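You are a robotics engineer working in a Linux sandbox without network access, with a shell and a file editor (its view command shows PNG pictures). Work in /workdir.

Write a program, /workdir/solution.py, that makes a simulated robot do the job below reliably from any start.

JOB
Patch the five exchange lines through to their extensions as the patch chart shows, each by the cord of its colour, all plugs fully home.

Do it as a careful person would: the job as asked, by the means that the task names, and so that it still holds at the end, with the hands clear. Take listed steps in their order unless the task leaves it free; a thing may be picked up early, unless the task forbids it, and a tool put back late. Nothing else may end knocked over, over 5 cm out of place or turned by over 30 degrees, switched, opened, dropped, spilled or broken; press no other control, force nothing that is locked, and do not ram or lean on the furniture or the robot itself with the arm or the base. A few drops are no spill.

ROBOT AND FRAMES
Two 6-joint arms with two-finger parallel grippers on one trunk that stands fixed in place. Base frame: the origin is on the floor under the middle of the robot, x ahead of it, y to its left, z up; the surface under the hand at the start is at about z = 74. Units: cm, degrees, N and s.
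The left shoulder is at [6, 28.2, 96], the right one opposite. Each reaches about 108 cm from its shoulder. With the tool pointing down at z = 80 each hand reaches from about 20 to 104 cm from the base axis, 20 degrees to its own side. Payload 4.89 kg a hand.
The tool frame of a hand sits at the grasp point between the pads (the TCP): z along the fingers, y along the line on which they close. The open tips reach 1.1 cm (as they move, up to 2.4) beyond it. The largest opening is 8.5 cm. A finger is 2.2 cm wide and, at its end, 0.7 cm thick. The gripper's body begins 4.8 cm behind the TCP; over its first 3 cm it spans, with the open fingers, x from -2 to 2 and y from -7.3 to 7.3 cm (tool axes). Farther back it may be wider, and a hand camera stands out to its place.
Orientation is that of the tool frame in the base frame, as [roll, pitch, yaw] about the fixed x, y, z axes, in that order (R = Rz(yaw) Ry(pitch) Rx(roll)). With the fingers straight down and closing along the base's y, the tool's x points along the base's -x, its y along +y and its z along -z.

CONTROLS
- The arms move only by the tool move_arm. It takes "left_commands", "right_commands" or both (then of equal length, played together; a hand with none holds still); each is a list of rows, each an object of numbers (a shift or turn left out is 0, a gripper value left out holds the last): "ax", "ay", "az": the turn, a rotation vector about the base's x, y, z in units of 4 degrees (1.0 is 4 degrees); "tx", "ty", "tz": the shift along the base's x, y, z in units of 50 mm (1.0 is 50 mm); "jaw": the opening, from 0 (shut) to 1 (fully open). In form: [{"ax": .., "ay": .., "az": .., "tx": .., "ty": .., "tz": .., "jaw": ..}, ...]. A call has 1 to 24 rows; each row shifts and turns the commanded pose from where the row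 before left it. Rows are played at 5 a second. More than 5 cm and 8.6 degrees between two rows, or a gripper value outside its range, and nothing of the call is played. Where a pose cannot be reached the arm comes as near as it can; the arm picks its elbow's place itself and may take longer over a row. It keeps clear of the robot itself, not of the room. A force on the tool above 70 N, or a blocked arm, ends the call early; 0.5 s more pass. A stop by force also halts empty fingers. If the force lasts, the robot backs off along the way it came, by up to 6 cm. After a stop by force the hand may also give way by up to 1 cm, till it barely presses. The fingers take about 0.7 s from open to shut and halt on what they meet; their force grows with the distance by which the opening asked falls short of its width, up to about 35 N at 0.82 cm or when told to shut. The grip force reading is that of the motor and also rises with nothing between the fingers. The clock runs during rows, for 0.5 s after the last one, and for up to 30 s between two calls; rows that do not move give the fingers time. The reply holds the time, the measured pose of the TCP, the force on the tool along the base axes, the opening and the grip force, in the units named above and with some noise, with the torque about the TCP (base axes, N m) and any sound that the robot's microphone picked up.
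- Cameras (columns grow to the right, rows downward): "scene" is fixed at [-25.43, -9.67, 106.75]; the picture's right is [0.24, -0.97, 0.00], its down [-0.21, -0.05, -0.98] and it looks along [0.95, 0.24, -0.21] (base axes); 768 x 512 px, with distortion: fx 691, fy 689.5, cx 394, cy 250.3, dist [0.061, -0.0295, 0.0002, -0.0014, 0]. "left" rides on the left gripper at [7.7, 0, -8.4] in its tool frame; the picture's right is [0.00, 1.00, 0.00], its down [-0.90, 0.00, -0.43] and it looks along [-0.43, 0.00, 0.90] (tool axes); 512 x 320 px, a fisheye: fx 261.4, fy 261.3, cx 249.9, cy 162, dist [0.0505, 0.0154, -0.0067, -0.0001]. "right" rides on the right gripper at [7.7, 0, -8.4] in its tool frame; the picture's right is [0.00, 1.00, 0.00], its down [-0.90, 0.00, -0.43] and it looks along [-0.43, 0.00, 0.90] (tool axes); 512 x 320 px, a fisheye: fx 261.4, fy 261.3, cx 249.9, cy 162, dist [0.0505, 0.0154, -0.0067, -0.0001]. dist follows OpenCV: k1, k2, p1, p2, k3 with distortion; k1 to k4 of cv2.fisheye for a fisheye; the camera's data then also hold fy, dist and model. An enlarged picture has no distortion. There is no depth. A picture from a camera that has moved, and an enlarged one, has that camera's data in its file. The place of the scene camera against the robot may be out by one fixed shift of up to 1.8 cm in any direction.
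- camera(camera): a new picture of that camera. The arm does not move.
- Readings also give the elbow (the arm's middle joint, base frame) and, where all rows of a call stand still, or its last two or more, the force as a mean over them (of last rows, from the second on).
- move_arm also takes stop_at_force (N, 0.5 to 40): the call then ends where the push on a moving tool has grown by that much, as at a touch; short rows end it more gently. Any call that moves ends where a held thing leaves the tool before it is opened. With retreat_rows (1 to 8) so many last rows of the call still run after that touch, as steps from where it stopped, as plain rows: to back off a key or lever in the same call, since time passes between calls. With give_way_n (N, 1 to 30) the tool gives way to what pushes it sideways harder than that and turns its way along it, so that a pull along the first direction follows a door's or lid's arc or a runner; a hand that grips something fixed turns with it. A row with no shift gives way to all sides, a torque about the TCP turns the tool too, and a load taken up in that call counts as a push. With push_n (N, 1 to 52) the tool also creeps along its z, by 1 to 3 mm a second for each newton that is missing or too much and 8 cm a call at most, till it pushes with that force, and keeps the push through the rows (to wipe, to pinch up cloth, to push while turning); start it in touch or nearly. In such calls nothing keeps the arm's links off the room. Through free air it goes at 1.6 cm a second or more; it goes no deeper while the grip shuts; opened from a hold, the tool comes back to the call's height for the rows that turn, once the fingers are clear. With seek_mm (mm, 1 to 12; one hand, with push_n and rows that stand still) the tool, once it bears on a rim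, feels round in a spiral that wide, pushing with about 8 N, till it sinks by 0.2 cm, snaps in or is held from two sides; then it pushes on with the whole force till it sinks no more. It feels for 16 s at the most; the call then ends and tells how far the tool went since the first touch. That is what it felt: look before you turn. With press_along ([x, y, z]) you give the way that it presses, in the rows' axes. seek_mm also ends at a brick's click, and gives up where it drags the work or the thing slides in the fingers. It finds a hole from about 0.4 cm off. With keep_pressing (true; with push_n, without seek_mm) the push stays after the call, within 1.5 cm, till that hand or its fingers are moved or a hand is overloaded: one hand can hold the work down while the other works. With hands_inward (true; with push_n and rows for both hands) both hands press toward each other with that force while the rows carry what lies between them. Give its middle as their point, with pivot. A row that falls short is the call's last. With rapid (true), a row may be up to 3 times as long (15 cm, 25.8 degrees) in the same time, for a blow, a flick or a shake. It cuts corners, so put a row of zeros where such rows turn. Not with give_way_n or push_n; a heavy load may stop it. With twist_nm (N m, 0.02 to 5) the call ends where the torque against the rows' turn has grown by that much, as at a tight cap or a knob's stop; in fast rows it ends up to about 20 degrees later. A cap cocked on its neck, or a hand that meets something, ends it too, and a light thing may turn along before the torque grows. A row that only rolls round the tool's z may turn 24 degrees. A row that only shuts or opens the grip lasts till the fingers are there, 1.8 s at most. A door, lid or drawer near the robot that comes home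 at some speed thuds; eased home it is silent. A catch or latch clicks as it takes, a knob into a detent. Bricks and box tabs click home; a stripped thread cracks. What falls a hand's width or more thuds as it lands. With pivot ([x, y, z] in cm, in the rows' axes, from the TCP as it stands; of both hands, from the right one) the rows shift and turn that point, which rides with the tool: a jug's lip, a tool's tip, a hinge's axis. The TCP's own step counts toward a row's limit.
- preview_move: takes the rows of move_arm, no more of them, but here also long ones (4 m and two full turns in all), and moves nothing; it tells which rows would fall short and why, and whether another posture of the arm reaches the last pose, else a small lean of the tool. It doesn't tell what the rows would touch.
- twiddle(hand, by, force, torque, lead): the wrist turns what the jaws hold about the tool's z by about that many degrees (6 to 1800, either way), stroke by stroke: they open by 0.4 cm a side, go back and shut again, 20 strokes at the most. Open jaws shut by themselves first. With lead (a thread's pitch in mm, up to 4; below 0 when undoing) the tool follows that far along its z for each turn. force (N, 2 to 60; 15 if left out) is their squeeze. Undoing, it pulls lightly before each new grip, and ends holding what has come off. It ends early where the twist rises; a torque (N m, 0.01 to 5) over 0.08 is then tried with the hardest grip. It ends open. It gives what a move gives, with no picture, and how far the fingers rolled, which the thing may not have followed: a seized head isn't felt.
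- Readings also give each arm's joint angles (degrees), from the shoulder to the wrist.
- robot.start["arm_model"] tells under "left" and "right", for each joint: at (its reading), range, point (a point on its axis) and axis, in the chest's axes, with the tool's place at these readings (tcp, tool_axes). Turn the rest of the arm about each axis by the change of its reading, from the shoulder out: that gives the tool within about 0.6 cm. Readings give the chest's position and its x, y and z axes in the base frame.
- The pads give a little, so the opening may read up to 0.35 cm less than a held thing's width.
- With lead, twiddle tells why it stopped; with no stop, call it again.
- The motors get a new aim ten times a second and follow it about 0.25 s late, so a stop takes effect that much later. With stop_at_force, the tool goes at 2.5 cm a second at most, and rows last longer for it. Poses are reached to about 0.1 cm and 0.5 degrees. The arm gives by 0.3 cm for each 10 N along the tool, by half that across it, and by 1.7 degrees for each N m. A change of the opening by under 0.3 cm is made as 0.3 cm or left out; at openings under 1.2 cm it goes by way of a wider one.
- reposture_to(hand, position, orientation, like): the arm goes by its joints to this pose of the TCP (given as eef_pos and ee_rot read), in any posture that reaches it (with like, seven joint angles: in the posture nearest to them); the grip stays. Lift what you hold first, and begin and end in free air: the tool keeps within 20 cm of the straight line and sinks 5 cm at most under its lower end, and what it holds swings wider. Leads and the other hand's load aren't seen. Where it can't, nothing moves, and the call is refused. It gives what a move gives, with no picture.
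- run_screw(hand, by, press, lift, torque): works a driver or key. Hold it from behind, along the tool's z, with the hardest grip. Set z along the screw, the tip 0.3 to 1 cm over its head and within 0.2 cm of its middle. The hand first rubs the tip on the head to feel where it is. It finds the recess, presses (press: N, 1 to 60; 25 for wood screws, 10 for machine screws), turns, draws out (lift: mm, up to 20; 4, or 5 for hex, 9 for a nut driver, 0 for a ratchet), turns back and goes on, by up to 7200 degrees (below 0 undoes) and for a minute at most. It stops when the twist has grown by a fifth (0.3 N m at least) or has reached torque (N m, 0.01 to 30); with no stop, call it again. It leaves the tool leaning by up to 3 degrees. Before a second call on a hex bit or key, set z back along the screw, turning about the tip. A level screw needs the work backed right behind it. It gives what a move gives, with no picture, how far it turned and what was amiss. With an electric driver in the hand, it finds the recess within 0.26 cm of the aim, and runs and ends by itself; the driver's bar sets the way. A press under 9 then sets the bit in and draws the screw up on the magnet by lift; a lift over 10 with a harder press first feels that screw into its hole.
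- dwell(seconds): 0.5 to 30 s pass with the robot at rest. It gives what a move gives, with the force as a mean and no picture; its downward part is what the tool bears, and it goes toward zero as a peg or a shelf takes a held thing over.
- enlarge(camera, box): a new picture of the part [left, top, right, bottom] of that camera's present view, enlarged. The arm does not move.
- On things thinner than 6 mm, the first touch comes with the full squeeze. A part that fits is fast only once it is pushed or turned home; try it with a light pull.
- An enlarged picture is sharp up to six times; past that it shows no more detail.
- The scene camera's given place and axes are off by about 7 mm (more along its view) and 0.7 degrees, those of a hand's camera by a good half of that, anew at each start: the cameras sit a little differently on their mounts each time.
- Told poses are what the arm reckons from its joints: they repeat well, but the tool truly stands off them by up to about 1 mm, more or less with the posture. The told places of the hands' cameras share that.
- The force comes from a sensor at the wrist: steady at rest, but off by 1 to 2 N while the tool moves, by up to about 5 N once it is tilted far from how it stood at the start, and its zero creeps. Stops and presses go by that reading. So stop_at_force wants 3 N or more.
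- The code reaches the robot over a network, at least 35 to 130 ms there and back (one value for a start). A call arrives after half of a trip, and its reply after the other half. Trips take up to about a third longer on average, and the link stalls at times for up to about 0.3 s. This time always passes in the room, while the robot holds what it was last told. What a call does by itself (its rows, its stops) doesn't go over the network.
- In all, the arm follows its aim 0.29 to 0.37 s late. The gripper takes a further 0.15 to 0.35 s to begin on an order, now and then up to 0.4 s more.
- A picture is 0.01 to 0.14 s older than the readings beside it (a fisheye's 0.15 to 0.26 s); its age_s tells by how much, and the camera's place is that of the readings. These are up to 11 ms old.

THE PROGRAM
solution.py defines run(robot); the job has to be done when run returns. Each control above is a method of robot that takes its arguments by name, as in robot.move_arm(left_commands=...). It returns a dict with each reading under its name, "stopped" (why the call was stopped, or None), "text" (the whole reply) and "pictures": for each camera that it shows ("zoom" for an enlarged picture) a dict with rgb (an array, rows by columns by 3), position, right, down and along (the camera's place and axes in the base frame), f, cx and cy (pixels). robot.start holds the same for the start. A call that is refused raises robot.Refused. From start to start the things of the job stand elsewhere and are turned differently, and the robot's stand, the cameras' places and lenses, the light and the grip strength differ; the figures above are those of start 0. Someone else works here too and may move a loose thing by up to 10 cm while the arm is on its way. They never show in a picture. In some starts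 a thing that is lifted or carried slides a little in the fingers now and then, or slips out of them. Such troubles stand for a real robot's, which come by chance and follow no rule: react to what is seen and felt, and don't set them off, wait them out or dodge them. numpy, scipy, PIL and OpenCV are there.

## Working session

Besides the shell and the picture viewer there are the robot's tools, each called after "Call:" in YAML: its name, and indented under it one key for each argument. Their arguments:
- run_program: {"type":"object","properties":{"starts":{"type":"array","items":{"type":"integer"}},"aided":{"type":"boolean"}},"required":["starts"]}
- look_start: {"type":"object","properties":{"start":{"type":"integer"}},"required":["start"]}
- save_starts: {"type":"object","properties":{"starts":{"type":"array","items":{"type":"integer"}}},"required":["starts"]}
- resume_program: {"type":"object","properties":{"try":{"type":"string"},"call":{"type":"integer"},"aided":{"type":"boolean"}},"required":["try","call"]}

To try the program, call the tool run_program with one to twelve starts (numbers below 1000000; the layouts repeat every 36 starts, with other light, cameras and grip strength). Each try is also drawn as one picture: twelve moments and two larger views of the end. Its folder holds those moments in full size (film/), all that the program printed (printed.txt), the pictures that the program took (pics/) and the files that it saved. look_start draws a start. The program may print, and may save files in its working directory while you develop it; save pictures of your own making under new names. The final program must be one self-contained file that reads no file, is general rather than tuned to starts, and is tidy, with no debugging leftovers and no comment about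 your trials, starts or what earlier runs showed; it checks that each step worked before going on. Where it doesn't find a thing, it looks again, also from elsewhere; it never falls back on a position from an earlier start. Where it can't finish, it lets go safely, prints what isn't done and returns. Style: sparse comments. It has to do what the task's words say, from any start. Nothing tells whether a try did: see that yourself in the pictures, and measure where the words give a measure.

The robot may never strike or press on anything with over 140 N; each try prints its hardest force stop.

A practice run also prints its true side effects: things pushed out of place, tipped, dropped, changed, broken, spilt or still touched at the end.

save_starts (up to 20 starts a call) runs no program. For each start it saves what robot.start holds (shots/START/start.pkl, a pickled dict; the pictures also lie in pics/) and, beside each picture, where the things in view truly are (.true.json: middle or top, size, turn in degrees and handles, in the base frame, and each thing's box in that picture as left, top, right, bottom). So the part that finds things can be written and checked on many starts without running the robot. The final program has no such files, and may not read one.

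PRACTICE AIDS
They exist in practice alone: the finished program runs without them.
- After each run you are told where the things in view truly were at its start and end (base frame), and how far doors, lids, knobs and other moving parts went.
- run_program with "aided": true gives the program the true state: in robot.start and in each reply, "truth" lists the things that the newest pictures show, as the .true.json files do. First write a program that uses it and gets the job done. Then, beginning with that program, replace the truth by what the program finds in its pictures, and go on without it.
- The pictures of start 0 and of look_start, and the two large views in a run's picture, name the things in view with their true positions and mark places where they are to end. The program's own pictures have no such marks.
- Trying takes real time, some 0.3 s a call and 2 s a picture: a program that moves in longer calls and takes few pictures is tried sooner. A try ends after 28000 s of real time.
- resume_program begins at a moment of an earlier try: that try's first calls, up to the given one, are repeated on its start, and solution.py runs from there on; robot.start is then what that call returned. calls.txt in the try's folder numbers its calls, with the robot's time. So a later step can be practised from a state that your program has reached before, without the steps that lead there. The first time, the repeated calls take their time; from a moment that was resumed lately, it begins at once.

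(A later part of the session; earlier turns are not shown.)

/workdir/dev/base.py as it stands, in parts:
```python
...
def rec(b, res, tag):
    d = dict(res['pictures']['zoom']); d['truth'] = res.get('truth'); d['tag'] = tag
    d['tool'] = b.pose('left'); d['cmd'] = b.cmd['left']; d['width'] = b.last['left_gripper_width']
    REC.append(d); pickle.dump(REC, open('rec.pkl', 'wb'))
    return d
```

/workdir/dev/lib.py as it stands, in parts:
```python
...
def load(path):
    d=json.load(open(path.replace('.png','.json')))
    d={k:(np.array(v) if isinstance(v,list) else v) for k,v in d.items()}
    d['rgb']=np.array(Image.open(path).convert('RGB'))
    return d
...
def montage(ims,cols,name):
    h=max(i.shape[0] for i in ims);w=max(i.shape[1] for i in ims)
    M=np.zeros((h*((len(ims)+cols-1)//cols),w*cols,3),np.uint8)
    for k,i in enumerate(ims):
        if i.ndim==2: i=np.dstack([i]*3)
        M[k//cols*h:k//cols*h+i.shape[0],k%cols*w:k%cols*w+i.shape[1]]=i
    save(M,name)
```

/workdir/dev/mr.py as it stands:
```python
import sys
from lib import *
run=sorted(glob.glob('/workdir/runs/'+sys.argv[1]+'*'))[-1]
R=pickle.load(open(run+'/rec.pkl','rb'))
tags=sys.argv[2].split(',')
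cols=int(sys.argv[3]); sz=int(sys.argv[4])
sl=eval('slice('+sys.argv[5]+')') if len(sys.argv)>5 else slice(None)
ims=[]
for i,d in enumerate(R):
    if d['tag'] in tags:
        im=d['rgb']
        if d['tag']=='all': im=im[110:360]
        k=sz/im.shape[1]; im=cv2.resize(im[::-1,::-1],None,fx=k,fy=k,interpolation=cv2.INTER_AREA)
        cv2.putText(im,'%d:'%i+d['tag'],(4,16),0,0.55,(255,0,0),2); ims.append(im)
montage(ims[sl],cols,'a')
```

Call:
run_program:
  starts: [0,5,17,21,22,26,31,33]
  aided: true

```text
start 0: the program ran to its end; ended at 46 s after 35 calls; force stops 0; side effects: none; picture: runs/006_start0/film.png
truly, at the start (base frame, cm): patch cord middle [62.4, 27.9, 74.4]; jack plug middle [73.0, 21.2, 74.7], turned -136.0 degrees; jack plug middle [70.4, 17.8, 74.7], turned -130.0 degrees; patch cord middle [55.7, 26.7, 74.4]; jack plug middle [64.1, 16.5, 74.7], turned -150.0 degrees; jack plug middle [59.3, 14.6, 74.7], turned -152.0 degrees; patch cord middle [51.6, 14.6, 74.3]; jack plug middle [60.3, 5.2, 74.7], turned -150.0 degrees; jack plug middle [55.9, 2.1, 74.7], turned -150.0 degrees; patch cord middle [42.5, 9.7, 74.3]; jack plug middle [50.2, -0.4, 74.7], turned -155.0 degrees; jack plug middle [45.4, -3.0, 74.7], turned -155.0 degrees; patch cord middle [34.0, -0.9, 74.3]; jack plug middle [43.0, -10.7, 74.7], turned -149.0 degrees; jack plug middle [37.9, -12.8, 74.7], turned -149.0 degrees; jack field middle [70.3, -2.8, 78.4], turned -137.0 degrees
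truly, at the end (base frame, cm): patch cord middle [62.4, 27.9, 74.4]; jack plug middle [73.0, 21.2, 74.7], turned -136.0 degrees; jack plug middle [70.4, 17.8, 74.7], turned -130.0 degrees; patch cord middle [55.7, 26.7, 74.4]; jack plug middle [64.1, 16.5, 74.7], turned -150.0 degrees; jack plug middle [59.3, 14.6, 74.7], turned -152.0 degrees; patch cord middle [51.6, 14.6, 74.3]; jack plug middle [60.3, 5.2, 74.7], turned -150.0 degrees; jack plug middle [55.9, 2.1, 74.7], turned -150.0 degrees; patch cord middle [42.5, 9.7, 74.3]; jack plug middle [50.2, -0.4, 74.7], turned -155.0 degrees; jack plug middle [45.4, -3.0, 74.7], turned -155.0 degrees; patch cord middle [34.0, -0.9, 74.3]; jack plug middle [43.0, -10.7, 74.7], turned -149.0 degrees; jack plug middle [37.9, -12.8, 74.7], turned -149.0 degrees; jack field middle [70.3, -2.8, 78.4], turned -137.0 degrees
stand [-0.03  0.02 -0.  ] [-0.1  0.1  0. ] 8.6 F [-0.1, 0.4, -0.1] T [-0.04, -0.02, 0.02] w 8.53 0.1 []
stand [0.06 0.03 0.06] [-0.1 -0.1 -0. ] 11.4 F [0.0, -0.7, 0.3] T [0.06, 0.03, 0.05] w 8.53 0.1 []
stand [0.02 0.03 0.03] [0.1 0.1 0.1] 13.9 F [0.1, -2.6, 0.5] T [0.26, 0.06, 0.17] w 8.53 0.2 []
stand [-0.02 -0.02  0.04] [-0.2 -0.3 -0.1] 16.5 F [0.2, -1.3, -0.1] T [0.15, 0.05, -0.01] w 8.53 0.1 []
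stand [-0.04 -0.07 -0.01] [ 0.2 -0.1 -0.1] 19.8 F [0.4, -0.3, 0.0] T [0.06, 0.05, 0.01] w 8.53 0.1 []
stand [ 0.01 -0.07 -0.  ] [-0.1  0.1  0.1] 23.0 F [-0.2, -0.6, 0.2] T [0.07, -0.03, 0.02] w 8.53 0.0 []
stand [-0.03  0.    0.01] [ 0.2 -0.2 -0.2] 25.9 F [-0.2, -3.4, 0.5] T [0.23, 0.04, 0.3] w 8.53 0.1 []
stand [-0.08 -0.09  0.02] [ 0.  -0.  -0.1] 27.9 F [0.0, -2.6, 0.0] T [0.2, 0.03, 0.18] w 8.53 0.1 []
stand [-0.07 -0.03 -0.04] [-0.3  0.1 -0. ] 31.1 F [-0.8, 0.4, -0.4] T [-0.03, -0.1, 0.01] w 8.53 0.1 []
stand [-0.04 -0.05 -0.02] [-0.1  0.  -0.1] 33.6 F [0.0, 0.7, -0.3] T [-0.06, 0.01, 0.04] w 8.53 0.1 []
stand [-0.03  0.02 -0.04] [-0.1  0.1 -0. ] 36.2 F [0.1, 0.7, -0.3] T [-0.06, 0.02, 0.05] w 8.53 0.0 []
stand [ 0.02  0.01 -0.02] [-0.1  0.  -0.1] 39.4 F [-0.1, 0.4, 0.0] T [-0.03, -0.02, 0.03] w 8.53 0.1 []
stand [ 0.01 -0.01 -0.05] [-0.1  0.  -0.1] 41.4 F [-0.1, 0.7, -0.3] T [-0.06, 0.0, 0.03] w 8.53 0.1 []
stand [-0.02 -0.   -0.06] [-0.1  0.1 -0.1] 43.2 F [-0.1, 0.7, 0.1] T [-0.07, -0.01, 0.04] w 8.53 0.1 []

start 5: the program ran to its end; ended at 46 s after 35 calls; force stops 0; side effects: none; picture: runs/006_start5/film.png
truly, at the start (base frame, cm): patch cord middle [65.2, 26.5, 74.5]; jack plug middle [77.7, 22.8, 74.7], turned -118.0 degrees; jack plug middle [74.8, 18.2, 74.7], turned -118.0 degrees; patch cord middle [59.4, 21.4, 74.3]; jack plug middle [68.2, 11.5, 74.7], turned -146.0 degrees; jack plug middle [63.2, 9.3, 74.7], turned -151.0 degrees; patch cord middle [47.2, 11.0, 74.3]; jack plug middle [58.2, 4.4, 74.7], turned -133.0 degrees; jack plug middle [54.8, 0.2, 74.7], turned -133.0 degrees; patch cord middle [43.2, 9.0, 74.8]; jack plug middle [50.5, 0.3, 74.7], turned 46.0 degrees; jack plug middle [46.3, -3.5, 74.7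], turned 11.0 degrees; patch cord middle [34.3, 3.8, 74.3]; jack plug middle [40.3, -8.1, 74.7], turned -163.0 degrees; jack plug middle [34.9, -8.7, 74.7], turned -165.0 degrees; jack field middle [71.8, -4.5, 78.4], turned -138.0 degrees
truly, at the end (base frame, cm): patch cord middle [65.2, 26.5, 74.5]; jack plug middle [77.7, 22.8, 74.7], turned -118.0 degrees; jack plug middle [74.8, 18.2, 74.7], turned -118.0 degrees; patch cord middle [59.4, 21.4, 74.3]; jack plug middle [68.2, 11.5, 74.7], turned -146.0 degrees; jack plug middle [63.2, 9.3, 74.7], turned -151.0 degrees; patch cord middle [47.2, 11.0, 74.3]; jack plug middle [58.2, 4.4, 74.7], turned -133.0 degrees; jack plug middle [54.8, 0.2, 74.7], turned -133.0 degrees; patch cord middle [43.2, 9.0, 74.8]; jack plug middle [50.5, 0.3, 74.7], turned 46.0 degrees; jack plug middle [46.3, -3.5, 74.7], turned 11.0 degrees; patch cord middle [34.3, 3.8, 74.3]; jack plug middle [40.3, -8.1, 74.7], turned -163.0 degrees; jack plug middle [34.9, -8.7, 74.7], turned -165.0 degrees; jack field middle [71.8, -4.5, 78.4], turned -138.0 degrees
stand [-0.01  0.02  0.02] [-0.1 -0.1 -0.1] 8.3 F [-0.3, 0.6, 0.7] T [-0.12, -0.06, 0.01] w 8.51 0.1 []
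stand [-0.06 -0.    0.05] [ 0.   0.3 -0.2] 11.0 F [-0.5, -0.8, -0.3] T [0.09, -0.09, 0.02] w 8.51 0.0 []
stand [-0.03  0.04  0.02] [-0.  -0.1 -0. ] 13.6 F [0.2, -1.0, -0.3] T [0.09, 0.01, 0.01] w 8.51 0.0 []
stand [-0.03  0.08  0.03] [-0.   0.1  0.2] 16.2 F [-0.2, -0.3, -0.3] T [0.0, -0.02, -0.02] w 8.51 0.0 []
stand [0.01 0.1  0.03] [ 0.1 -0.1  0.1] 19.6 F [0.4, 0.3, -0.1] T [-0.03, 0.07, -0.01] w 8.51 0.1 []
stand [0.04 0.12 0.07] [-0.2 -0.1 -0.2] 22.8 F [-0.5, -0.2, -0.3] T [0.02, -0.09, 0.0] w 8.51 0.1 []
stand [0.03 0.11 0.03] [-0.1 -0.2  0.1] 25.7 F [0.2, -1.0, -1.2] T [-0.04, -0.08, -0.02] w 8.51 0.0 []
stand [ 0.04  0.12 -0.01] [-0.3 -0.1 -0.2] 27.7 F [0.4, -1.4, -0.9] T [0.05, -0.03, -0.01] w 8.51 0.0 []
stand [ 0.08  0.11 -0.04] [ 0.1 -0.1 -0.3] 30.9 F [0.0, 0.0, 0.4] T [-0.01, -0.01, 0.02] w 8.51 0.0 []
stand [ 0.1   0.08 -0.02] [ 0.1 -0.1 -0.3] 33.5 F [-0.2, 0.5, 0.4] T [-0.08, -0.03, 0.0] w 8.51 0.1 []
stand [ 0.16  0.11 -0.  ] [ 0.1 -0.1 -0.3] 36.0 F [-0.3, 0.5, 0.3] T [-0.08, -0.03, 0.02] w 8.51 0.0 []
stand [ 0.11  0.1  -0.03] [ 0.1 -0.1 -0.3] 39.3 F [-0.1, 0.3, 0.2] T [-0.04, -0.03, 0.01] w 8.51 0.1 []
stand [ 0.14  0.12 -0.07] [ 0.1 -0.1 -0.3] 41.3 F [0.2, 0.5, 0.0] T [-0.07, 0.05, 0.02] w 8.51 0.0 []
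stand [ 0.2   0.11 -0.08] [ 0.1 -0.1 -0.3] 43.1 F [0.2, 0.8, -0.1] T [-0.11, 0.05, 0.04] w 8.51 0.0 []

start 17: the program ran to its end; ended at 47 s after 35 calls; force stops 0; side effects: none; picture: runs/006_start17/film.png
truly, at the start (base frame, cm): patch cord middle [62.4, 30.0, 74.3]; jack plug middle [74.3, 25.7, 74.7], turned -122.0 degrees; jack plug middle [71.8, 21.0, 74.7], turned -122.0 degrees; patch cord middle [55.1, 17.3, 74.3]; jack plug middle [67.4, 12.1, 74.7], turned -124.0 degrees; jack plug middle [63.7, 8.1, 74.7], turned -124.0 degrees; patch cord middle [47.6, 13.1, 74.3]; jack plug middle [58.7, 6.6, 74.7], turned -133.0 degrees; jack plug middle [55.3, 2.4, 74.7], turned -133.0 degrees; patch cord middle [39.1, 6.9, 74.3]; jack plug middle [48.9, -1.1, 74.7], turned -142.0 degrees; jack plug middle [44.9, -4.7, 74.7], turned -142.0 degrees; patch cord middle [32.4, -0.4, 74.3]; jack plug middle [42.2, -9.5, 74.7], turned -144.0 degrees; jack plug middle [37.4, -12.0, 74.7], turned -144.0 degrees; jack field middle [66.0, -9.1, 78.4], turned -139.0 degrees
truly, at the end (base frame, cm): patch cord middle [62.4, 30.0, 74.3]; jack plug middle [74.3, 25.7, 74.7], turned -122.0 degrees; jack plug middle [71.8, 21.0, 74.7], turned -122.0 degrees; patch cord middle [55.1, 17.3, 74.3]; jack plug middle [67.4, 12.1, 74.7], turned -124.0 degrees; jack plug middle [63.7, 8.1, 74.7], turned -124.0 degrees; patch cord middle [47.6, 13.1, 74.3]; jack plug middle [58.7, 6.6, 74.7], turned -133.0 degrees; jack plug middle [55.3, 2.4, 74.7], turned -133.0 degrees; patch cord middle [39.1, 6.9, 74.3]; jack plug middle [48.9, -1.1, 74.7], turned -142.0 degrees; jack plug middle [44.9, -4.7, 74.7], turned -142.0 degrees; patch cord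 middle [32.4, -0.4, 74.3]; jack plug middle [42.2, -9.5, 74.7], turned -144.0 degrees; jack plug middle [37.4, -12.0, 74.7], turned -144.0 degrees; jack field middle [66.0, -9.1, 78.4], turned -139.0 degrees
stand [-0.03  0.07 -0.08] [-0.2 -0.1  0.2] 8.9 F [0.1, -0.2, -0.6] T [0.03, 0.05, 0.01] w 8.53 0.0 []
stand [-0.05  0.09  0.02] [-0.1 -0.1  0.1] 11.8 F [0.7, 0.1, 0.9] T [0.0, 0.14, 0.0] w 8.53 0.1 []
stand [-0.03  0.08 -0.  ] [-0.  -0.3  0.1] 14.4 F [-0.1, 1.7, 3.7] T [0.13, 0.21, -0.09] w 8.53 0.1 []
stand [-0.07  0.1   0.04] [ 0.  0. -0.] 17.0 F [-1.0, 1.1, 1.9] T [-0.03, -0.12, 0.08] w 8.53 0.0 []
stand [-0.02  0.06 -0.  ] [-0.  -0.1  0. ] 20.5 F [0.5, 0.9, 0.5] T [-0.1, 0.08, 0.0] w 8.53 0.1 []
stand [-0.07  0.02 -0.05] [-0.1  0.2  0.2] 23.7 F [-0.6, -0.6, 0.5] T [0.09, -0.08, 0.0] w 8.53 0.1 []
stand [-0.09  0.05 -0.02] [ 0.1  0.1 -0.1] 26.8 F [1.2, 2.2, 5.0] T [0.36, 0.48, -0.3] w 8.53 0.1 []
stand [-0.13  0.07 -0.08] [ 0.  -0.  -0.3] 28.8 F [0.6, 1.6, 4.2] T [0.23, 0.34, -0.16] w 8.53 0.0 []
stand [-0.12  0.01 -0.06] [ 0.1 -0.  -0.1] 32.0 F [0.9, -0.8, -1.9] T [0.16, 0.17, 0.0] w 8.53 0.0 []
stand [-0.15  0.02 -0.06] [ 0.1 -0.  -0.1] 34.7 F [1.6, -0.2, -1.4] T [0.1, 0.26, 0.03] w 8.53 0.0 []
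stand [-0.12  0.06 -0.03] [ 0.1 -0.  -0.1] 37.3 F [0.4, -0.2, -1.5] T [0.08, 0.1, 0.0] w 8.53 0.1 []
stand [-0.1  -0.02 -0.12] [ 0.1 -0.  -0.1] 41.1 F [0.8, -1.0, -1.1] T [0.18, 0.13, -0.01] w 8.53 0.2 []
stand [-0.15 -0.07 -0.13] [ 0.1 -0.  -0.1] 42.9 F [1.2, -0.7, -1.2] T [0.17, 0.21, 0.0] w 8.53 0.0 []
stand [-0.13 -0.06 -0.1 ] [ 0.1 -0.  -0.1] 44.8 F [1.8, -0.1, -1.1] T [0.07, 0.28, 0.05] w 8.53 0.0 []

start 21: the program crashed; ended at 6 s after 5 calls; force stops 0; side effects: none; picture: runs/006_start21/film.png
truly, at the start (base frame, cm): patch cord middle [71.5, 27.7, 74.3]; jack plug middle [80.5, 18.8, 74.7], turned -147.0 degrees; jack plug middle [76.2, 15.5, 74.7], turned -147.0 degrees; patch cord middle [57.6, 13.9, 74.3]; jack plug middle [70.6, 11.1, 74.7], turned -114.0 degrees; jack plug middle [67.7, 6.5, 74.7], turned -114.0 degrees; patch cord middle [52.2, 9.4, 74.3]; jack plug middle [63.1, 2.6, 74.7], turned -135.0 degrees; jack plug middle [59.5, -1.5, 74.7], turned -135.0 degrees; patch cord middle [46.6, 4.8, 74.3]; jack plug middle [55.6, -4.2, 74.7], turned -148.0 degrees; jack plug middle [51.2, -7.4, 74.7], turned -148.0 degrees; patch cord middle [38.2, -4.2, 74.3]; jack plug middle [46.3, -14.7, 74.7], turned -154.0 degrees; jack plug middle [41.2, -16.3, 74.7], turned -154.0 degrees; jack field middle [67.9, -11.6, 78.4], turned -133.0 degrees
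truly, at the end (base frame, cm): patch cord middle [71.5, 27.7, 74.3]; jack plug middle [80.5, 18.8, 74.7], turned -147.0 degrees; jack plug middle [76.2, 15.5, 74.7], turned -147.0 degrees; patch cord middle [57.6, 13.9, 74.3]; jack plug middle [70.6, 11.1, 74.7], turned -114.0 degrees; jack plug middle [67.7, 6.5, 74.7], turned -114.0 degrees; patch cord middle [52.2, 9.4, 74.3]; jack plug middle [63.1, 2.6, 74.7], turned -135.0 degrees; jack plug middle [59.5, -1.5, 74.7], turned -135.0 degrees; patch cord middle [46.6, 4.8, 74.3]; jack plug middle [55.6, -4.2, 74.7], turned -148.0 degrees; jack plug middle [51.2, -7.4, 74.7], turned -148.0 degrees; patch cord middle [38.2, -4.2, 74.3]; jack plug middle [46.3, -14.7, 74.7], turned -154.0 degrees; jack plug middle [41.2, -16.3, 74.7], turned -154.0 degrees
Traceback (most recent call last):
  File "solution.py", line 66, in run
    F = F[0]
        ~^^^
IndexError: list index out of range

start 22: the program ran to its end; ended at 49 s after 35 calls; force stops 0; side effects: none; picture: runs/006_start22/film.png
truly, at the start (base frame, cm): patch cord middle [67.4, 27.9, 74.3]; jack plug middle [79.4, 23.8, 74.7], turned -120.0 degrees; jack plug middle [76.9, 19.1, 74.7], turned -124.0 degrees; patch cord middle [63.6, 22.5, 74.5]; jack plug middle [70.4, 11.7, 74.7], turned -158.0 degrees; jack plug middle [68.3, 11.0, 74.7], turned -148.0 degrees; patch cord middle [46.8, 7.5, 74.3]; jack plug middle [59.1, 4.6, 74.7], turned -118.0 degrees; jack plug middle [57.5, -0.7, 74.7], turned -116.0 degrees; patch cord middle [41.5, 7.0, 74.5]; jack plug middle [50.6, -1.8, 74.7], turned -146.0 degrees; jack plug middle [46.2, -5.1, 74.7], turned -146.0 degrees; patch cord middle [33.8, 2.2, 74.3];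 jack plug middle [41.8, -8.4, 74.7], turned -154.0 degrees; jack plug middle [36.6, -10.0, 74.7], turned -154.0 degrees; jack field middle [70.7, -5.8, 78.4], turned -135.0 degrees
truly, at the end (base frame, cm): patch cord middle [67.4, 27.9, 74.3]; jack plug middle [79.4, 23.8, 74.7], turned -120.0 degrees; jack plug middle [76.9, 19.1, 74.7], turned -124.0 degrees; patch cord middle [63.6, 22.5, 74.5]; jack plug middle [70.4, 11.7, 74.7], turned -158.0 degrees; jack plug middle [68.3, 11.0, 74.7], turned -148.0 degrees; patch cord middle [46.8, 7.5, 74.3]; jack plug middle [59.1, 4.6, 74.7], turned -118.0 degrees; jack plug middle [57.5, -0.7, 74.7], turned -116.0 degrees; patch cord middle [41.5, 7.0, 74.5]; jack plug middle [50.6, -1.8, 74.7], turned -146.0 degrees; jack plug middle [46.2, -5.1, 74.7], turned -146.0 degrees; patch cord middle [33.8, 2.2, 74.3]; jack plug middle [41.8, -8.4, 74.7], turned -154.0 degrees; jack plug middle [36.6, -10.0, 74.7], turned -154.0 degrees; jack field middle [70.7, -5.8, 78.4], turned -135.0 degrees
stand [ 0.03  0.03 -0.07] [-0.1 -0.1  0.1] 9.2 F [0.5, -0.2, 0.3] T [-0.01, 0.07, 0.0] w 8.52 0.1 []
stand [-0.04  0.01  0.01] [-0.1  0.1  0.1] 12.0 F [0.3, 0.5, 1.2] T [-0.05, 0.11, -0.05] w 8.52 0.1 []
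stand [ 0.    0.06 -0.01] [-0.   0.1 -0.2] 14.7 F [-2.2, 0.3, 0.8] T [0.04, -0.17, 0.08] w 8.52 0.0 []
stand [ 0.02  0.03 -0.  ] [-0.1  0.1 -0.1] 17.4 F [-1.7, -0.5, 0.4] T [0.09, -0.21, 0.09] w 8.52 0.0 []
stand [ 0.02 -0.03 -0.04] [ 0.1 -0.   0.1] 20.8 F [-0.2, 0.3, 0.6] T [-0.04, -0.03, -0.01] w 8.52 0.1 []
stand [ 0.    0.05 -0.03] [-0.   0.1 -0.2] 24.1 F [-0.6, -0.4, 0.1] T [0.06, -0.09, 0.01] w 8.52 0.1 []
stand [ 0.01  0.03 -0.04] [-0.1 -0.2 -0.1] 27.3 F [-2.9, 0.8, 0.3] T [0.0, -0.16, 0.1] w 8.52 0.0 []
stand [-0.01  0.05 -0.04] [-0.1 -0.2  0.2] 29.5 F [-2.4, 0.9, 0.3] T [-0.03, -0.2, 0.06] w 8.52 0.0 []
stand [ 0.04  0.03 -0.06] [ 0.1 -0.1 -0.1] 32.8 F [0.9, -0.6, 0.1] T [0.06, 0.12, 0.01] w 8.52 0.1 []
stand [ 0.06  0.04 -0.09] [ 0.1 -0.1 -0.1] 35.5 F [0.8, -0.1, -0.4] T [0.01, 0.11, 0.03] w 8.52 0.0 []
stand [ 0.06  0.06 -0.08] [ 0.1 -0.1 -0.1] 38.2 F [1.0, -0.2, -0.2] T [0.02, 0.15, 0.01] w 8.52 0.2 []
stand [ 0.09  0.09 -0.09] [ 0.1 -0.1 -0.1] 42.0 F [0.9, -0.2, 0.2] T [0.02, 0.11, 0.02] w 8.52 0.1 []
stand [ 0.12  0.08 -0.09] [ 0.1 -0.1 -0.1] 44.0 F [0.7, 0.1, 0.0] T [-0.02, 0.1, 0.03] w 8.52 0.0 []
stand [ 0.07  0.08 -0.12] [ 0.1 -0.1 -0.1] 45.9 F [1.1, 0.2, 0.1] T [-0.03, 0.15, 0.04] w 8.52 0.1 []

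start 26: the program ran to its end; ended at 47 s after 35 calls; force stops 0; side effects: none; picture: runs/006_start26/film.png
truly, at the start (base frame, cm): patch cord middle [64.3, 28.4, 74.3]; jack plug middle [75.8, 23.1, 74.7], turned -127.0 degrees; jack plug middle [72.9, 18.6, 74.7], turned -127.0 degrees; patch cord middle [56.1, 23.0, 74.3]; jack plug middle [65.9, 14.0, 74.7], turned -144.0 degrees; jack plug middle [61.1, 11.4, 74.7], turned -144.0 degrees; patch cord middle [46.8, 11.7, 74.3]; jack plug middle [58.1, 5.6, 74.7], turned -131.0 degrees; jack plug middle [54.9, 1.2, 74.7], turned -131.0 degrees; patch cord middle [39.5, 5.4, 74.3]; jack plug middle [50.1, -1.5, 74.7], turned -136.0 degrees; jack plug middle [46.5, -5.5, 74.7], turned -136.0 degrees; patch cord middle [30.7, -3.7, 74.3]; jack plug middle [42.1, -10.5, 74.7], turned -132.0 degrees; jack plug middle [37.9, -14.0, 74.7], turned -132.0 degrees; jack field middle [65.8, -8.4, 78.4], turned -140.0 degrees
truly, at the end (base frame, cm): patch cord middle [64.3, 28.4, 74.3]; jack plug middle [75.8, 23.1, 74.7], turned -127.0 degrees; jack plug middle [72.9, 18.6, 74.7], turned -127.0 degrees; patch cord middle [56.1, 23.0, 74.3]; jack plug middle [65.9, 14.0, 74.7], turned -144.0 degrees; jack plug middle [61.1, 11.4, 74.7], turned -144.0 degrees; patch cord middle [46.8, 11.7, 74.3]; jack plug middle [58.1, 5.6, 74.7], turned -131.0 degrees; jack plug middle [54.9, 1.2, 74.7], turned -131.0 degrees; patch cord middle [39.5, 5.4, 74.3]; jack plug middle [50.1, -1.5, 74.7], turned -136.0 degrees; jack plug middle [46.5, -5.5, 74.7], turned -136.0 degrees; patch cord middle [30.7, -3.7, 74.3]; jack plug middle [42.1, -10.5, 74.7], turned -132.0 degrees; jack plug middle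 [37.9, -14.0, 74.7], turned -132.0 degrees; jack field middle [65.8, -8.4, 78.4], turned -140.0 degrees
stand [-0.04  0.05 -0.07] [-0.3  0.  -0.2] 9.5 F [-0.2, 0.2, -0.6] T [-0.03, -0.02, 0.02] w 8.53 0.1 []
stand [-0.12  0.06  0.03] [-0.1  0.2  0.1] 12.3 F [-0.4, 0.6, 0.3] T [-0.08, -0.06, -0.03] w 8.53 0.0 []
stand [-0.11  0.01 -0.04] [ 0.2  0.1 -0. ] 14.8 F [-0.4, 0.9, 0.0] T [-0.06, -0.08, -0.04] w 8.53 0.1 []
stand [-0.17  0.01  0.01] [-0.   0.1  0.2] 17.4 F [-0.3, -0.2, -0.4] T [0.0, -0.04, 0.01] w 8.53 0.0 []
stand [-0.07 -0.02 -0.04] [ 0.2 -0.2  0. ] 20.8 F [-0.2, 0.6, 0.1] T [-0.09, -0.03, 0.0] w 8.53 0.1 []
stand [-0.06  0.   -0.01] [-0.2  0.1 -0. ] 23.9 F [-0.8, 0.0, 0.0] T [-0.01, -0.12, 0.02] w 8.53 0.0 []
stand [-0.13 -0.07 -0.03] [ 0.  -0.  -0.1] 26.9 F [-0.7, 1.7, -0.7] T [-0.15, -0.15, -0.09] w 8.53 0.1 []
stand [-0.12 -0.07 -0.03] [-0.1 -0.   0.1] 28.9 F [-0.5, 1.4, 0.0] T [-0.11, -0.1, -0.08] w 8.53 0.1 []
stand [-0.14 -0.   -0.11] [-0.3 -0.1 -0.2] 32.0 F [-1.5, -0.3, -0.9] T [0.06, -0.18, -0.03] w 8.53 0.1 []
stand [-0.07  0.04 -0.08] [-0.3 -0.1 -0.1] 34.6 F [-0.6, 0.4, -1.4] T [0.0, -0.03, 0.0] w 8.53 0.0 []
stand [-0.12 -0.04 -0.08] [-0.3 -0.1 -0.1] 37.2 F [-1.1, 0.0, -1.0] T [0.02, -0.11, -0.02] w 8.53 0.1 []
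stand [-0.07 -0.08 -0.07] [-0.3 -0.1 -0.1] 40.6 F [-0.6, -0.5, -1.7] T [0.12, -0.04, -0.01] w 8.53 0.0 []
stand [-0.04 -0.07 -0.05] [-0.3 -0.1 -0.1] 42.4 F [-1.1, 0.4, -1.1] T [0.0, -0.11, -0.01] w 8.53 0.0 []
stand [-0.04 -0.05 -0.05] [-0.3 -0.1 -0.1] 44.2 F [-1.3, 0.3, -0.9] T [0.01, -0.14, -0.02] w 8.53 0.1 []

start 31: the program ran to its end; ended at 47 s after 35 calls; force stops 0; side effects: none; picture: runs/006_start31/film.png
truly, at the start (base frame, cm): patch cord middle [65.9, 24.0, 74.3]; jack plug middle [78.6, 23.8, 74.7], turned -104.0 degrees; jack plug middle [77.6, 18.5, 74.7], turned -103.0 degrees; patch cord middle [56.1, 20.2, 74.3]; jack plug middle [68.2, 15.7, 74.7], turned -120.0 degrees; jack plug middle [65.5, 11.3, 74.7], turned -125.0 degrees; patch cord middle [45.1, 14.1, 74.3]; jack plug middle [56.1, 7.4, 74.7], turned -134.0 degrees; jack plug middle [52.6, 3.2, 74.7], turned -134.0 degrees; patch cord middle [45.6, 2.6, 74.3]; jack plug middle [56.0, -4.7, 74.7], turned -138.0 degrees; jack plug middle [52.2, -8.6, 74.7], turned -138.0 degrees; patch cord middle [33.6, -8.8, 74.3]; jack plug middle [46.2, -13.1, 74.7], turned -120.0 degrees; jack plug middle [42.8, -17.4, 74.7], turned -120.0 degrees; jack field middle [68.4, -10.0, 78.4], turned -133.0 degrees
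truly, at the end (base frame, cm): patch cord middle [65.9, 24.0, 74.3]; jack plug middle [78.6, 23.8, 74.7], turned -104.0 degrees; jack plug middle [77.6, 18.5, 74.7], turned -103.0 degrees; patch cord middle [56.1, 20.2, 74.3]; jack plug middle [68.2, 15.7, 74.7], turned -120.0 degrees; jack plug middle [65.5, 11.3, 74.7], turned -125.0 degrees; patch cord middle [45.1, 14.1, 74.3]; jack plug middle [56.1, 7.4, 74.7], turned -134.0 degrees; jack plug middle [52.6, 3.2, 74.7], turned -134.0 degrees; patch cord middle [45.6, 2.6, 74.3]; jack plug middle [56.0, -4.7, 74.7], turned -138.0 degrees; jack plug middle [52.2, -8.6, 74.7], turned -138.0 degrees; patch cord middle [33.6, -8.8, 74.3]; jack plug middle [46.2, -13.1, 74.7], turned -120.0 degrees; jack plug middle [42.8, -17.4, 74.7], turned -120.0 degrees; jack field middle [68.4, -10.0, 78.4], turned -133.0 degrees
stand [-0.01 -0.01 -0.05] [ 0.  -0.3 -0. ] 8.7 F [-0.5, -0.2, 0.9] T [0.03, -0.06, -0.01] w 8.51 0.1 []
stand [ 0.    0.01 -0.02] [-0.3  0.2 -0. ] 11.4 F [-0.2, -0.3, -0.4] T [-0.04, -0.03, 0.0] w 8.51 0.1 []
stand [-0.05 -0.05  0.01] [ 0.2 -0.  -0.1] 14.0 F [1.5, -0.6, -1.1] T [-0.12, 0.06, -0.11] w 8.51 0.0 []
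stand [-0.07 -0.04  0.02] [-0.   0.1 -0. ] 16.6 F [0.6, -0.4, -1.0] T [-0.04, 0.05, -0.07] w 8.51 0.0 []
stand [-0.01 -0.07 -0.  ] [ 0.1 -0.2  0.1] 20.0 F [0.7, 0.4, -0.2] T [-0.07, 0.1, -0.03] w 8.51 0.0 []
stand [ 0.   -0.05 -0.07] [-0.1  0.3  0.1] 23.2 F [-0.2, -1.1, 0.0] T [0.14, -0.03, -0.01] w 8.51 0.1 []
stand [-0.04 -0.02 -0.04] [ 0.2 -0.1  0.2] 26.2 F [1.2, -0.3, -1.1] T [-0.23, 0.0, -0.14] w 8.51 0.0 []
stand [-0.09 -0.07 -0.02] [0.1 0.1 0. ] 28.2 F [1.5, -0.9, -1.5] T [-0.16, 0.01, -0.1] w 8.51 0.1 []
stand [-0.1  -0.07 -0.12] [ 0.  -0.1 -0.2] 31.4 F [-0.6, -0.3, 0.6] T [0.04, -0.08, -0.02] w 8.51 0.0 []
stand [-0.02 -0.04 -0.11] [ 0.  -0.1 -0.2] 34.0 F [-1.0, 0.3, 0.5] T [-0.03, -0.14, -0.02] w 8.51 0.1 []
stand [-0.04 -0.06 -0.07] [ 0.  -0.1 -0.1] 36.5 F [-0.8, -0.4, 0.2] T [0.07, -0.09, -0.03] w 8.51 0.0 []
stand [-0.05 -0.08 -0.1 ] [ 0.  -0.1 -0.2] 40.2 F [-0.7, -0.6, 0.5] T [0.09, -0.1, -0.04] w 8.51 0.2 []
stand [-0.06 -0.13 -0.15] [ 0.  -0.1 -0.2] 42.2 F [-0.6, -0.2, 0.5] T [0.04, -0.08, -0.01] w 8.51 0.1 []
stand [-0.07 -0.07 -0.14] [ 0.  -0.1 -0.2] 44.0 F [-0.5, 0.0, 0.4] T [0.02, -0.05, -0.02] w 8.51 0.2 []

start 33: the program ran to its end; ended at 47 s after 35 calls; force stops 0; side effects: none; picture: runs/006_start33/film.png
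truly, at the start (base frame, cm): patch cord middle [62.1, 23.7, 74.3]; jack plug middle [74.5, 20.5, 74.7], turned -117.0 degrees; jack plug middle [72.2, 15.6, 74.7], turned -117.0 degrees; patch cord middle [53.8, 25.2, 74.5]; jack plug middle [63.6, 16.2, 74.7], turned -143.0 degrees; jack plug middle [58.8, 13.7, 74.7], turned -144.0 degrees; patch cord middle [49.1, 17.6, 74.3]; jack plug middle [57.4, 7.7, 74.7], turned -152.0 degrees; jack plug middle [52.8, 4.9, 74.7], turned -152.0 degrees; patch cord middle [37.7, 5.8, 74.3]; jack plug middle [48.5, -0.8, 74.7], turned -134.0 degrees; jack plug middle [45.0, -5.0, 74.7], turned -134.0 degrees; patch cord middle [32.8, -6.9, 74.3]; jack plug middle [44.6, -13.1, 74.7], turned -129.0 degrees; jack plug middle [40.6, -16.8, 74.7], turned -129.0 degrees; jack field middle [69.6, -5.0, 78.4], turned -135.0 degrees
truly, at the end (base frame, cm): patch cord middle [62.1, 23.7, 74.3]; jack plug middle [74.5, 20.5, 74.7], turned -117.0 degrees; jack plug middle [72.2, 15.6, 74.7], turned -117.0 degrees; patch cord middle [53.8, 25.2, 74.5]; jack plug middle [63.6, 16.2, 74.7], turned -143.0 degrees; jack plug middle [58.8, 13.7, 74.7], turned -144.0 degrees; patch cord middle [49.1, 17.6, 74.3]; jack plug middle [57.4, 7.7, 74.7], turned -152.0 degrees; jack plug middle [52.8, 4.9, 74.7], turned -152.0 degrees; patch cord middle [37.7, 5.8, 74.3]; jack plug middle [48.5, -0.8, 74.7], turned -134.0 degrees; jack plug middle [45.0, -5.0, 74.7], turned -134.0 degrees; patch cord middle [32.8, -6.9, 74.3]; jack plug middle [44.6, -13.1, 74.7], turned -129.0 degrees; jack plug middle [40.6, -16.8, 74.7], turned -129.0 degrees; jack field middle [69.6, -5.0, 78.4], turned -135.0 degrees
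stand [0.04 0.07 0.01] [-0.1 -0.1 -0. ] 9.4 F [-0.4, 0.0, 0.3] T [-0.03, -0.04, 0.0] w 8.53 0.1 []
stand [-0.02  0.06  0.01] [ 0. -0.  0.] 12.2 F [1.0, -1.2, 0.4] T [0.12, 0.18, 0.07] w 8.53 0.0 []
stand [-0.01  0.1   0.02] [-0.  -0.1  0.1] 14.7 F [1.4, -1.1, 0.4] T [0.15, 0.21, -0.03] w 8.53 0.0 []
stand [0.04 0.11 0.02] [-0.1 -0.   0.1] 17.3 F [0.7, 0.3, 0.4] T [-0.01, 0.11, -0.06] w 8.53 0.1 []
stand [-0.01  0.06  0.01] [-0.2  0.1 -0.1] 20.7 F [0.8, 0.4, -0.3] T [-0.07, 0.13, 0.0] w 8.53 0.2 []
stand [-0.02  0.12  0.04] [-0.2  0.  -0.2] 23.8 F [0.0, -0.5, 0.5] T [0.06, 0.0, -0.01] w 8.53 0.0 []
stand [ 0.05  0.14 -0.01] [-0.1 -0.1 -0.2] 26.8 F [1.8, -2.1, -0.3] T [0.12, 0.16, -0.01] w 8.53 0.3 []
stand [-0.    0.09 -0.01] [-0.3  0.2 -0.4] 28.8 F [1.7, -1.3, -0.6] T [0.07, 0.15, -0.06] w 8.53 0.1 []
stand [ 0.04  0.1  -0.11] [-0.1 -0.  -0.2] 31.9 F [-0.2, -0.2, 0.3] T [-0.01, -0.03, -0.03] w 8.53 0.0 []
stand [ 0.11  0.12 -0.05] [-0.1 -0.  -0.1] 34.5 F [0.3, 0.0, 0.3] T [-0.02, 0.02, 0.0] w 8.53 0.1 []
stand [ 0.08  0.14 -0.05] [-0.1 -0.  -0.2] 37.0 F [0.4, 0.1, 0.0] T [-0.03, 0.06, -0.01] w 8.53 0.1 []
stand [ 0.1   0.1  -0.03] [-0.1 -0.  -0.1] 40.5 F [-0.1, -0.2, 0.1] T [-0.01, -0.02, -0.01] w 8.53 0.0 []
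stand [ 0.1   0.1  -0.09] [-0.1 -0.  -0.2] 42.3 F [0.0, -0.3, 0.3] T [0.01, 0.01, -0.01] w 8.53 0.0 []
stand [ 0.13  0.14 -0.02] [-0.1 -0.  -0.1] 44.1 F [0.2, 0.2, 0.1] T [-0.02, 0.03, 0.0] w 8.53 0.0 []
```

```bash
cd /workdir
cd dev; python3 mr.py 006_start26 cal,chart,survey,open,look,half 6 310
```

```text
(no output)
```

View /workdir/view/a.png

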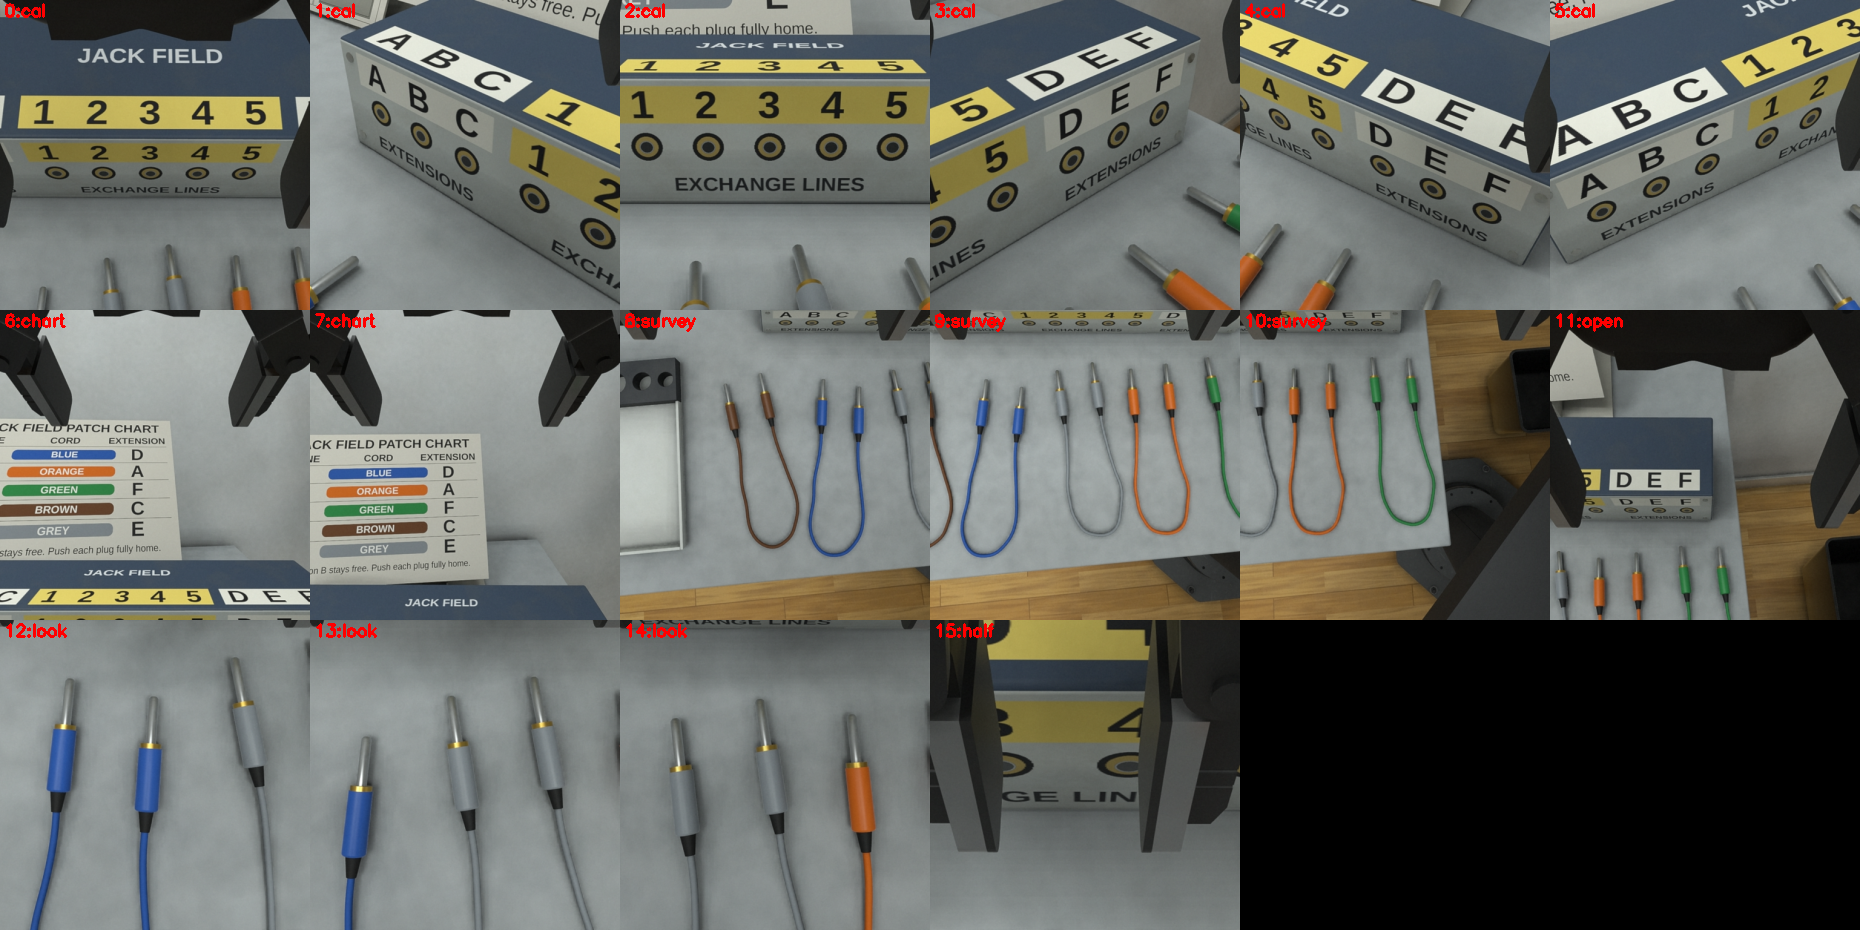

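```bash
cd /workdir; cat > dev/p1.py <<'E'
import cv2
import numpy as np
from scipy import ndimage
from scipy.optimize import least_squares, minimize
from scipy.spatial.transform import Rotation

UP = np.array([0.0, 0.0, 1.0])
JACKS = {'A': -20.0, 'B': -16.2, 'C': -12.4, '1': -7.6, '2': -3.8, '3': 0.0,
         '4': 3.8, '5': 7.6, 'D': 12.4, 'E': 16.2, 'F': 20.0}
JACK_HEIGHT = 4.2

def heading(yaw):
    return np.array([np.cos(np.radians(yaw)), np.sin(np.radians(yaw)), 0.0])

class Field:
    def __init__(self, x, y, z, yaw):
        self.origin, self.yaw = np.array([x, y, z], float), float(yaw)
        self.axes = np.column_stack([heading(yaw - 90), heading(yaw + 180), UP])
    def world(self, *uvw):
        return self.origin + np.stack(np.broadcast_arrays(*uvw), -1) @ self.axes.T
    def local(self, point):
        return (point - self.origin) @ self.axes

class View:
    def __init__(self, picture, mount):
        self.picture = picture
        self.rgb = np.asarray(picture['rgb'], np.float32)
        self.f, self.centre = picture['f'], np.array([picture['cx'], picture['cy']])
        self.set_mount(mount)
    def set_mount(self, mount):
        told = np.column_stack([self.picture[k] for k in ('right', 'down', 'along')])
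        self.position = self.picture['position'] + told @ mount[:3]
        self.axes = told @ Rotation.from_rotvec(mount[3:], degrees=True).as_matrix()
    def project(self, points):
        q = (points - self.position) @ self.axes
        return self.centre + self.f * q[..., :2] / np.maximum(q[..., 2:], 0.1)
    def sample(self, points, image=None):
        px = self.project(points).astype(np.float32)
        return cv2.remap(self.rgb if image is None else image, px[..., 0], px[..., 1], cv2.INTER_LINEAR, borderValue=np.nan)

def parabola_peak(score):
    row, col = np.unravel_index(np.argmax(score), score.shape)
    if not (0 < row < score.shape[0] - 1 and 0 < col < score.shape[1] - 1):
        return np.array([col, row], float), -1.0
    def shift(a, b, c):
        return 0.5 * (a - c) / min(a - 2 * b + c, -1e-9)
    return np.array([col + shift(*score[row, col - 1:col + 2]), row + shift(*score[row - 1:row + 2, col])]), score[row, col]

def find_jack(view, field, u, reach):
    step, half = 0.025, 44
    n = half + int(reach / step)
    du, dw = np.meshgrid(np.arange(-n, n + 1) * step, np.arange(-n, n + 1) * step)
    patch = np.nan_to_num(view.sample(field.world(u + du, 0, JACK_HEIGHT + dw)))
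    r = np.hypot(du, dw)[n - half:n + half + 1, n - half:n + half + 1]
    ring = 1 - 0.85 * (r < 0.95) + 0.65 * (r < 0.68)
    ring = cv2.GaussianBlur(ring.astype(np.float32), (0, 0), 1.5)
    mask = ((r > 0.5) & (r < 1.1)).astype(np.float32)
    score = cv2.matchTemplate(patch[..., 0], ring, cv2.TM_CCOEFF_NORMED, mask=mask)
    peak, quality = parabola_peak(np.nan_to_num(score, posinf=0, neginf=0))
    du, dw = (peak + half - n) * step
    return field.world(u + du, 0, JACK_HEIGHT + dw), quality
E
cat > dev/t4.py <<'E'
from p1 import *
import pickle,lib
np.set_printoptions(precision=3,suppress=True,linewidth=150)
ims=[]
for s in [0,5,17,22,26,31,33]:
    R=pickle.load(open(f'/workdir/runs/006_start{s}/rec.pkl','rb'))
    T=[t for d in R for t in d['truth'] if t['name']=='jack field'][0]
    yaw=T['yaw']+90;o=np.array(T['centre'])-5.5*heading(yaw)
    F=Field(o[0],o[1],74,yaw)
    V=[View(d,np.zeros(6)) for d in R if d['tag']=='cal']
    x=np.r_[F.origin,yaw,np.zeros(6),3.8,12.4]
    for reach in (1.5,0.3):
        obs=[];qs=[]
        for v in V:
            for k,u in JACKS.items():
                px=v.project(F.world(u,0,4.2))
                if px.min()<30 or px.max()>482: continue
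                P,q=find_jack(v,F,u,reach);qs.append(q)
                if q>0.8: obs.append((v,u,v.project(P)))
        def res(x):
            F=Field(*x[:4])
            for v in V: v.set_mount(x[4:10])
            U=lambda u: u*x[10]/3.8 if abs(u)<10 else np.sign(u)*(x[11]+(abs(u)-12.4)*x[10]/3.8)
            return np.concatenate([v.project(F.world(U(u),0,4.2))-p for v,u,p in obs])
        r=least_squares(res,x,loss='soft_l1');x=r.x;e=res(x);F=Field(*x[:4])
    print(s,len(obs),len(qs),'q',np.median(qs).round(2),'rms',e.std().round(2),'dF',F.world(0,-5.5,4.4)-T['centre'],(x[3]-yaw).round(2),x[4:])
    pickle.dump(x,open(f'cal{s}.pkl','wb'))
    if s in(0,26):
        U,W=np.meshgrid(np.arange(-25,25,1/32),np.arange(-12,1,1/32))
        im=np.nanmean([v.sample(F.world(U,W,8.8)) for v in V],0)
        ims.append(np.nan_to_num(im).astype(np.uint8))
U,W=np.meshgrid(np.arange(-25,25,1/32),np.arange(10,-1,-1/32))
ims.append(np.nan_to_num(np.nanmean([v.sample(F.world(U,0,W)) for v in V],0)).astype(np.uint8))
lib.montage(ims[1:],1,'a')
E
cd dev; python3 t4.py 2>&1 | grep -v Warn
```

```text
  im=np.nanmean([v.sample(F.world(U,W,8.8)) for v in V],0)
0 28 28 q 0.93 rms 0.41 dF [ 0.078  0.031 -0.054] -0.24 [ 0.419  0.409  0.259 -0.439 -0.234  0.159  3.799 12.399]
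5 28 28 q 0.93 rms 0.22 dF [-0.018 -0.009 -0.069] 0.14 [-0.046  0.204 -0.495 -0.312  0.16   0.235  3.802 12.409]
17 28 28 q 0.93 rms 0.2 dF [ 0.042 -0.074 -0.087] 0.22 [-0.033  0.019  0.077  0.063  0.228  0.126  3.798 12.4  ]
22 28 28 q 0.93 rms 0.25 dF [ 0.047 -0.06  -0.037] 0.17 [-0.196  0.267 -0.075  0.715  0.211  0.132  3.802 12.409]
26 29 29 q 0.93 rms 0.19 dF [-0.094 -0.047 -0.076] -0.02 [-0.373  0.184 -1.237 -0.056  0.039 -0.127  3.802 12.409]
31 29 29 q 0.93 rms 0.24 dF [ 0.044 -0.02  -0.101] -0.35 [-0.456  0.108 -0.64   0.059 -0.372  0.031  3.804 12.41 ]
33 28 29 q 0.92 rms 0.31 dF [ 0.012 -0.021 -0.041] -0.4 [-0.385  0.551 -0.318 -0.187  0.014 -0.308  3.801 12.404]
```

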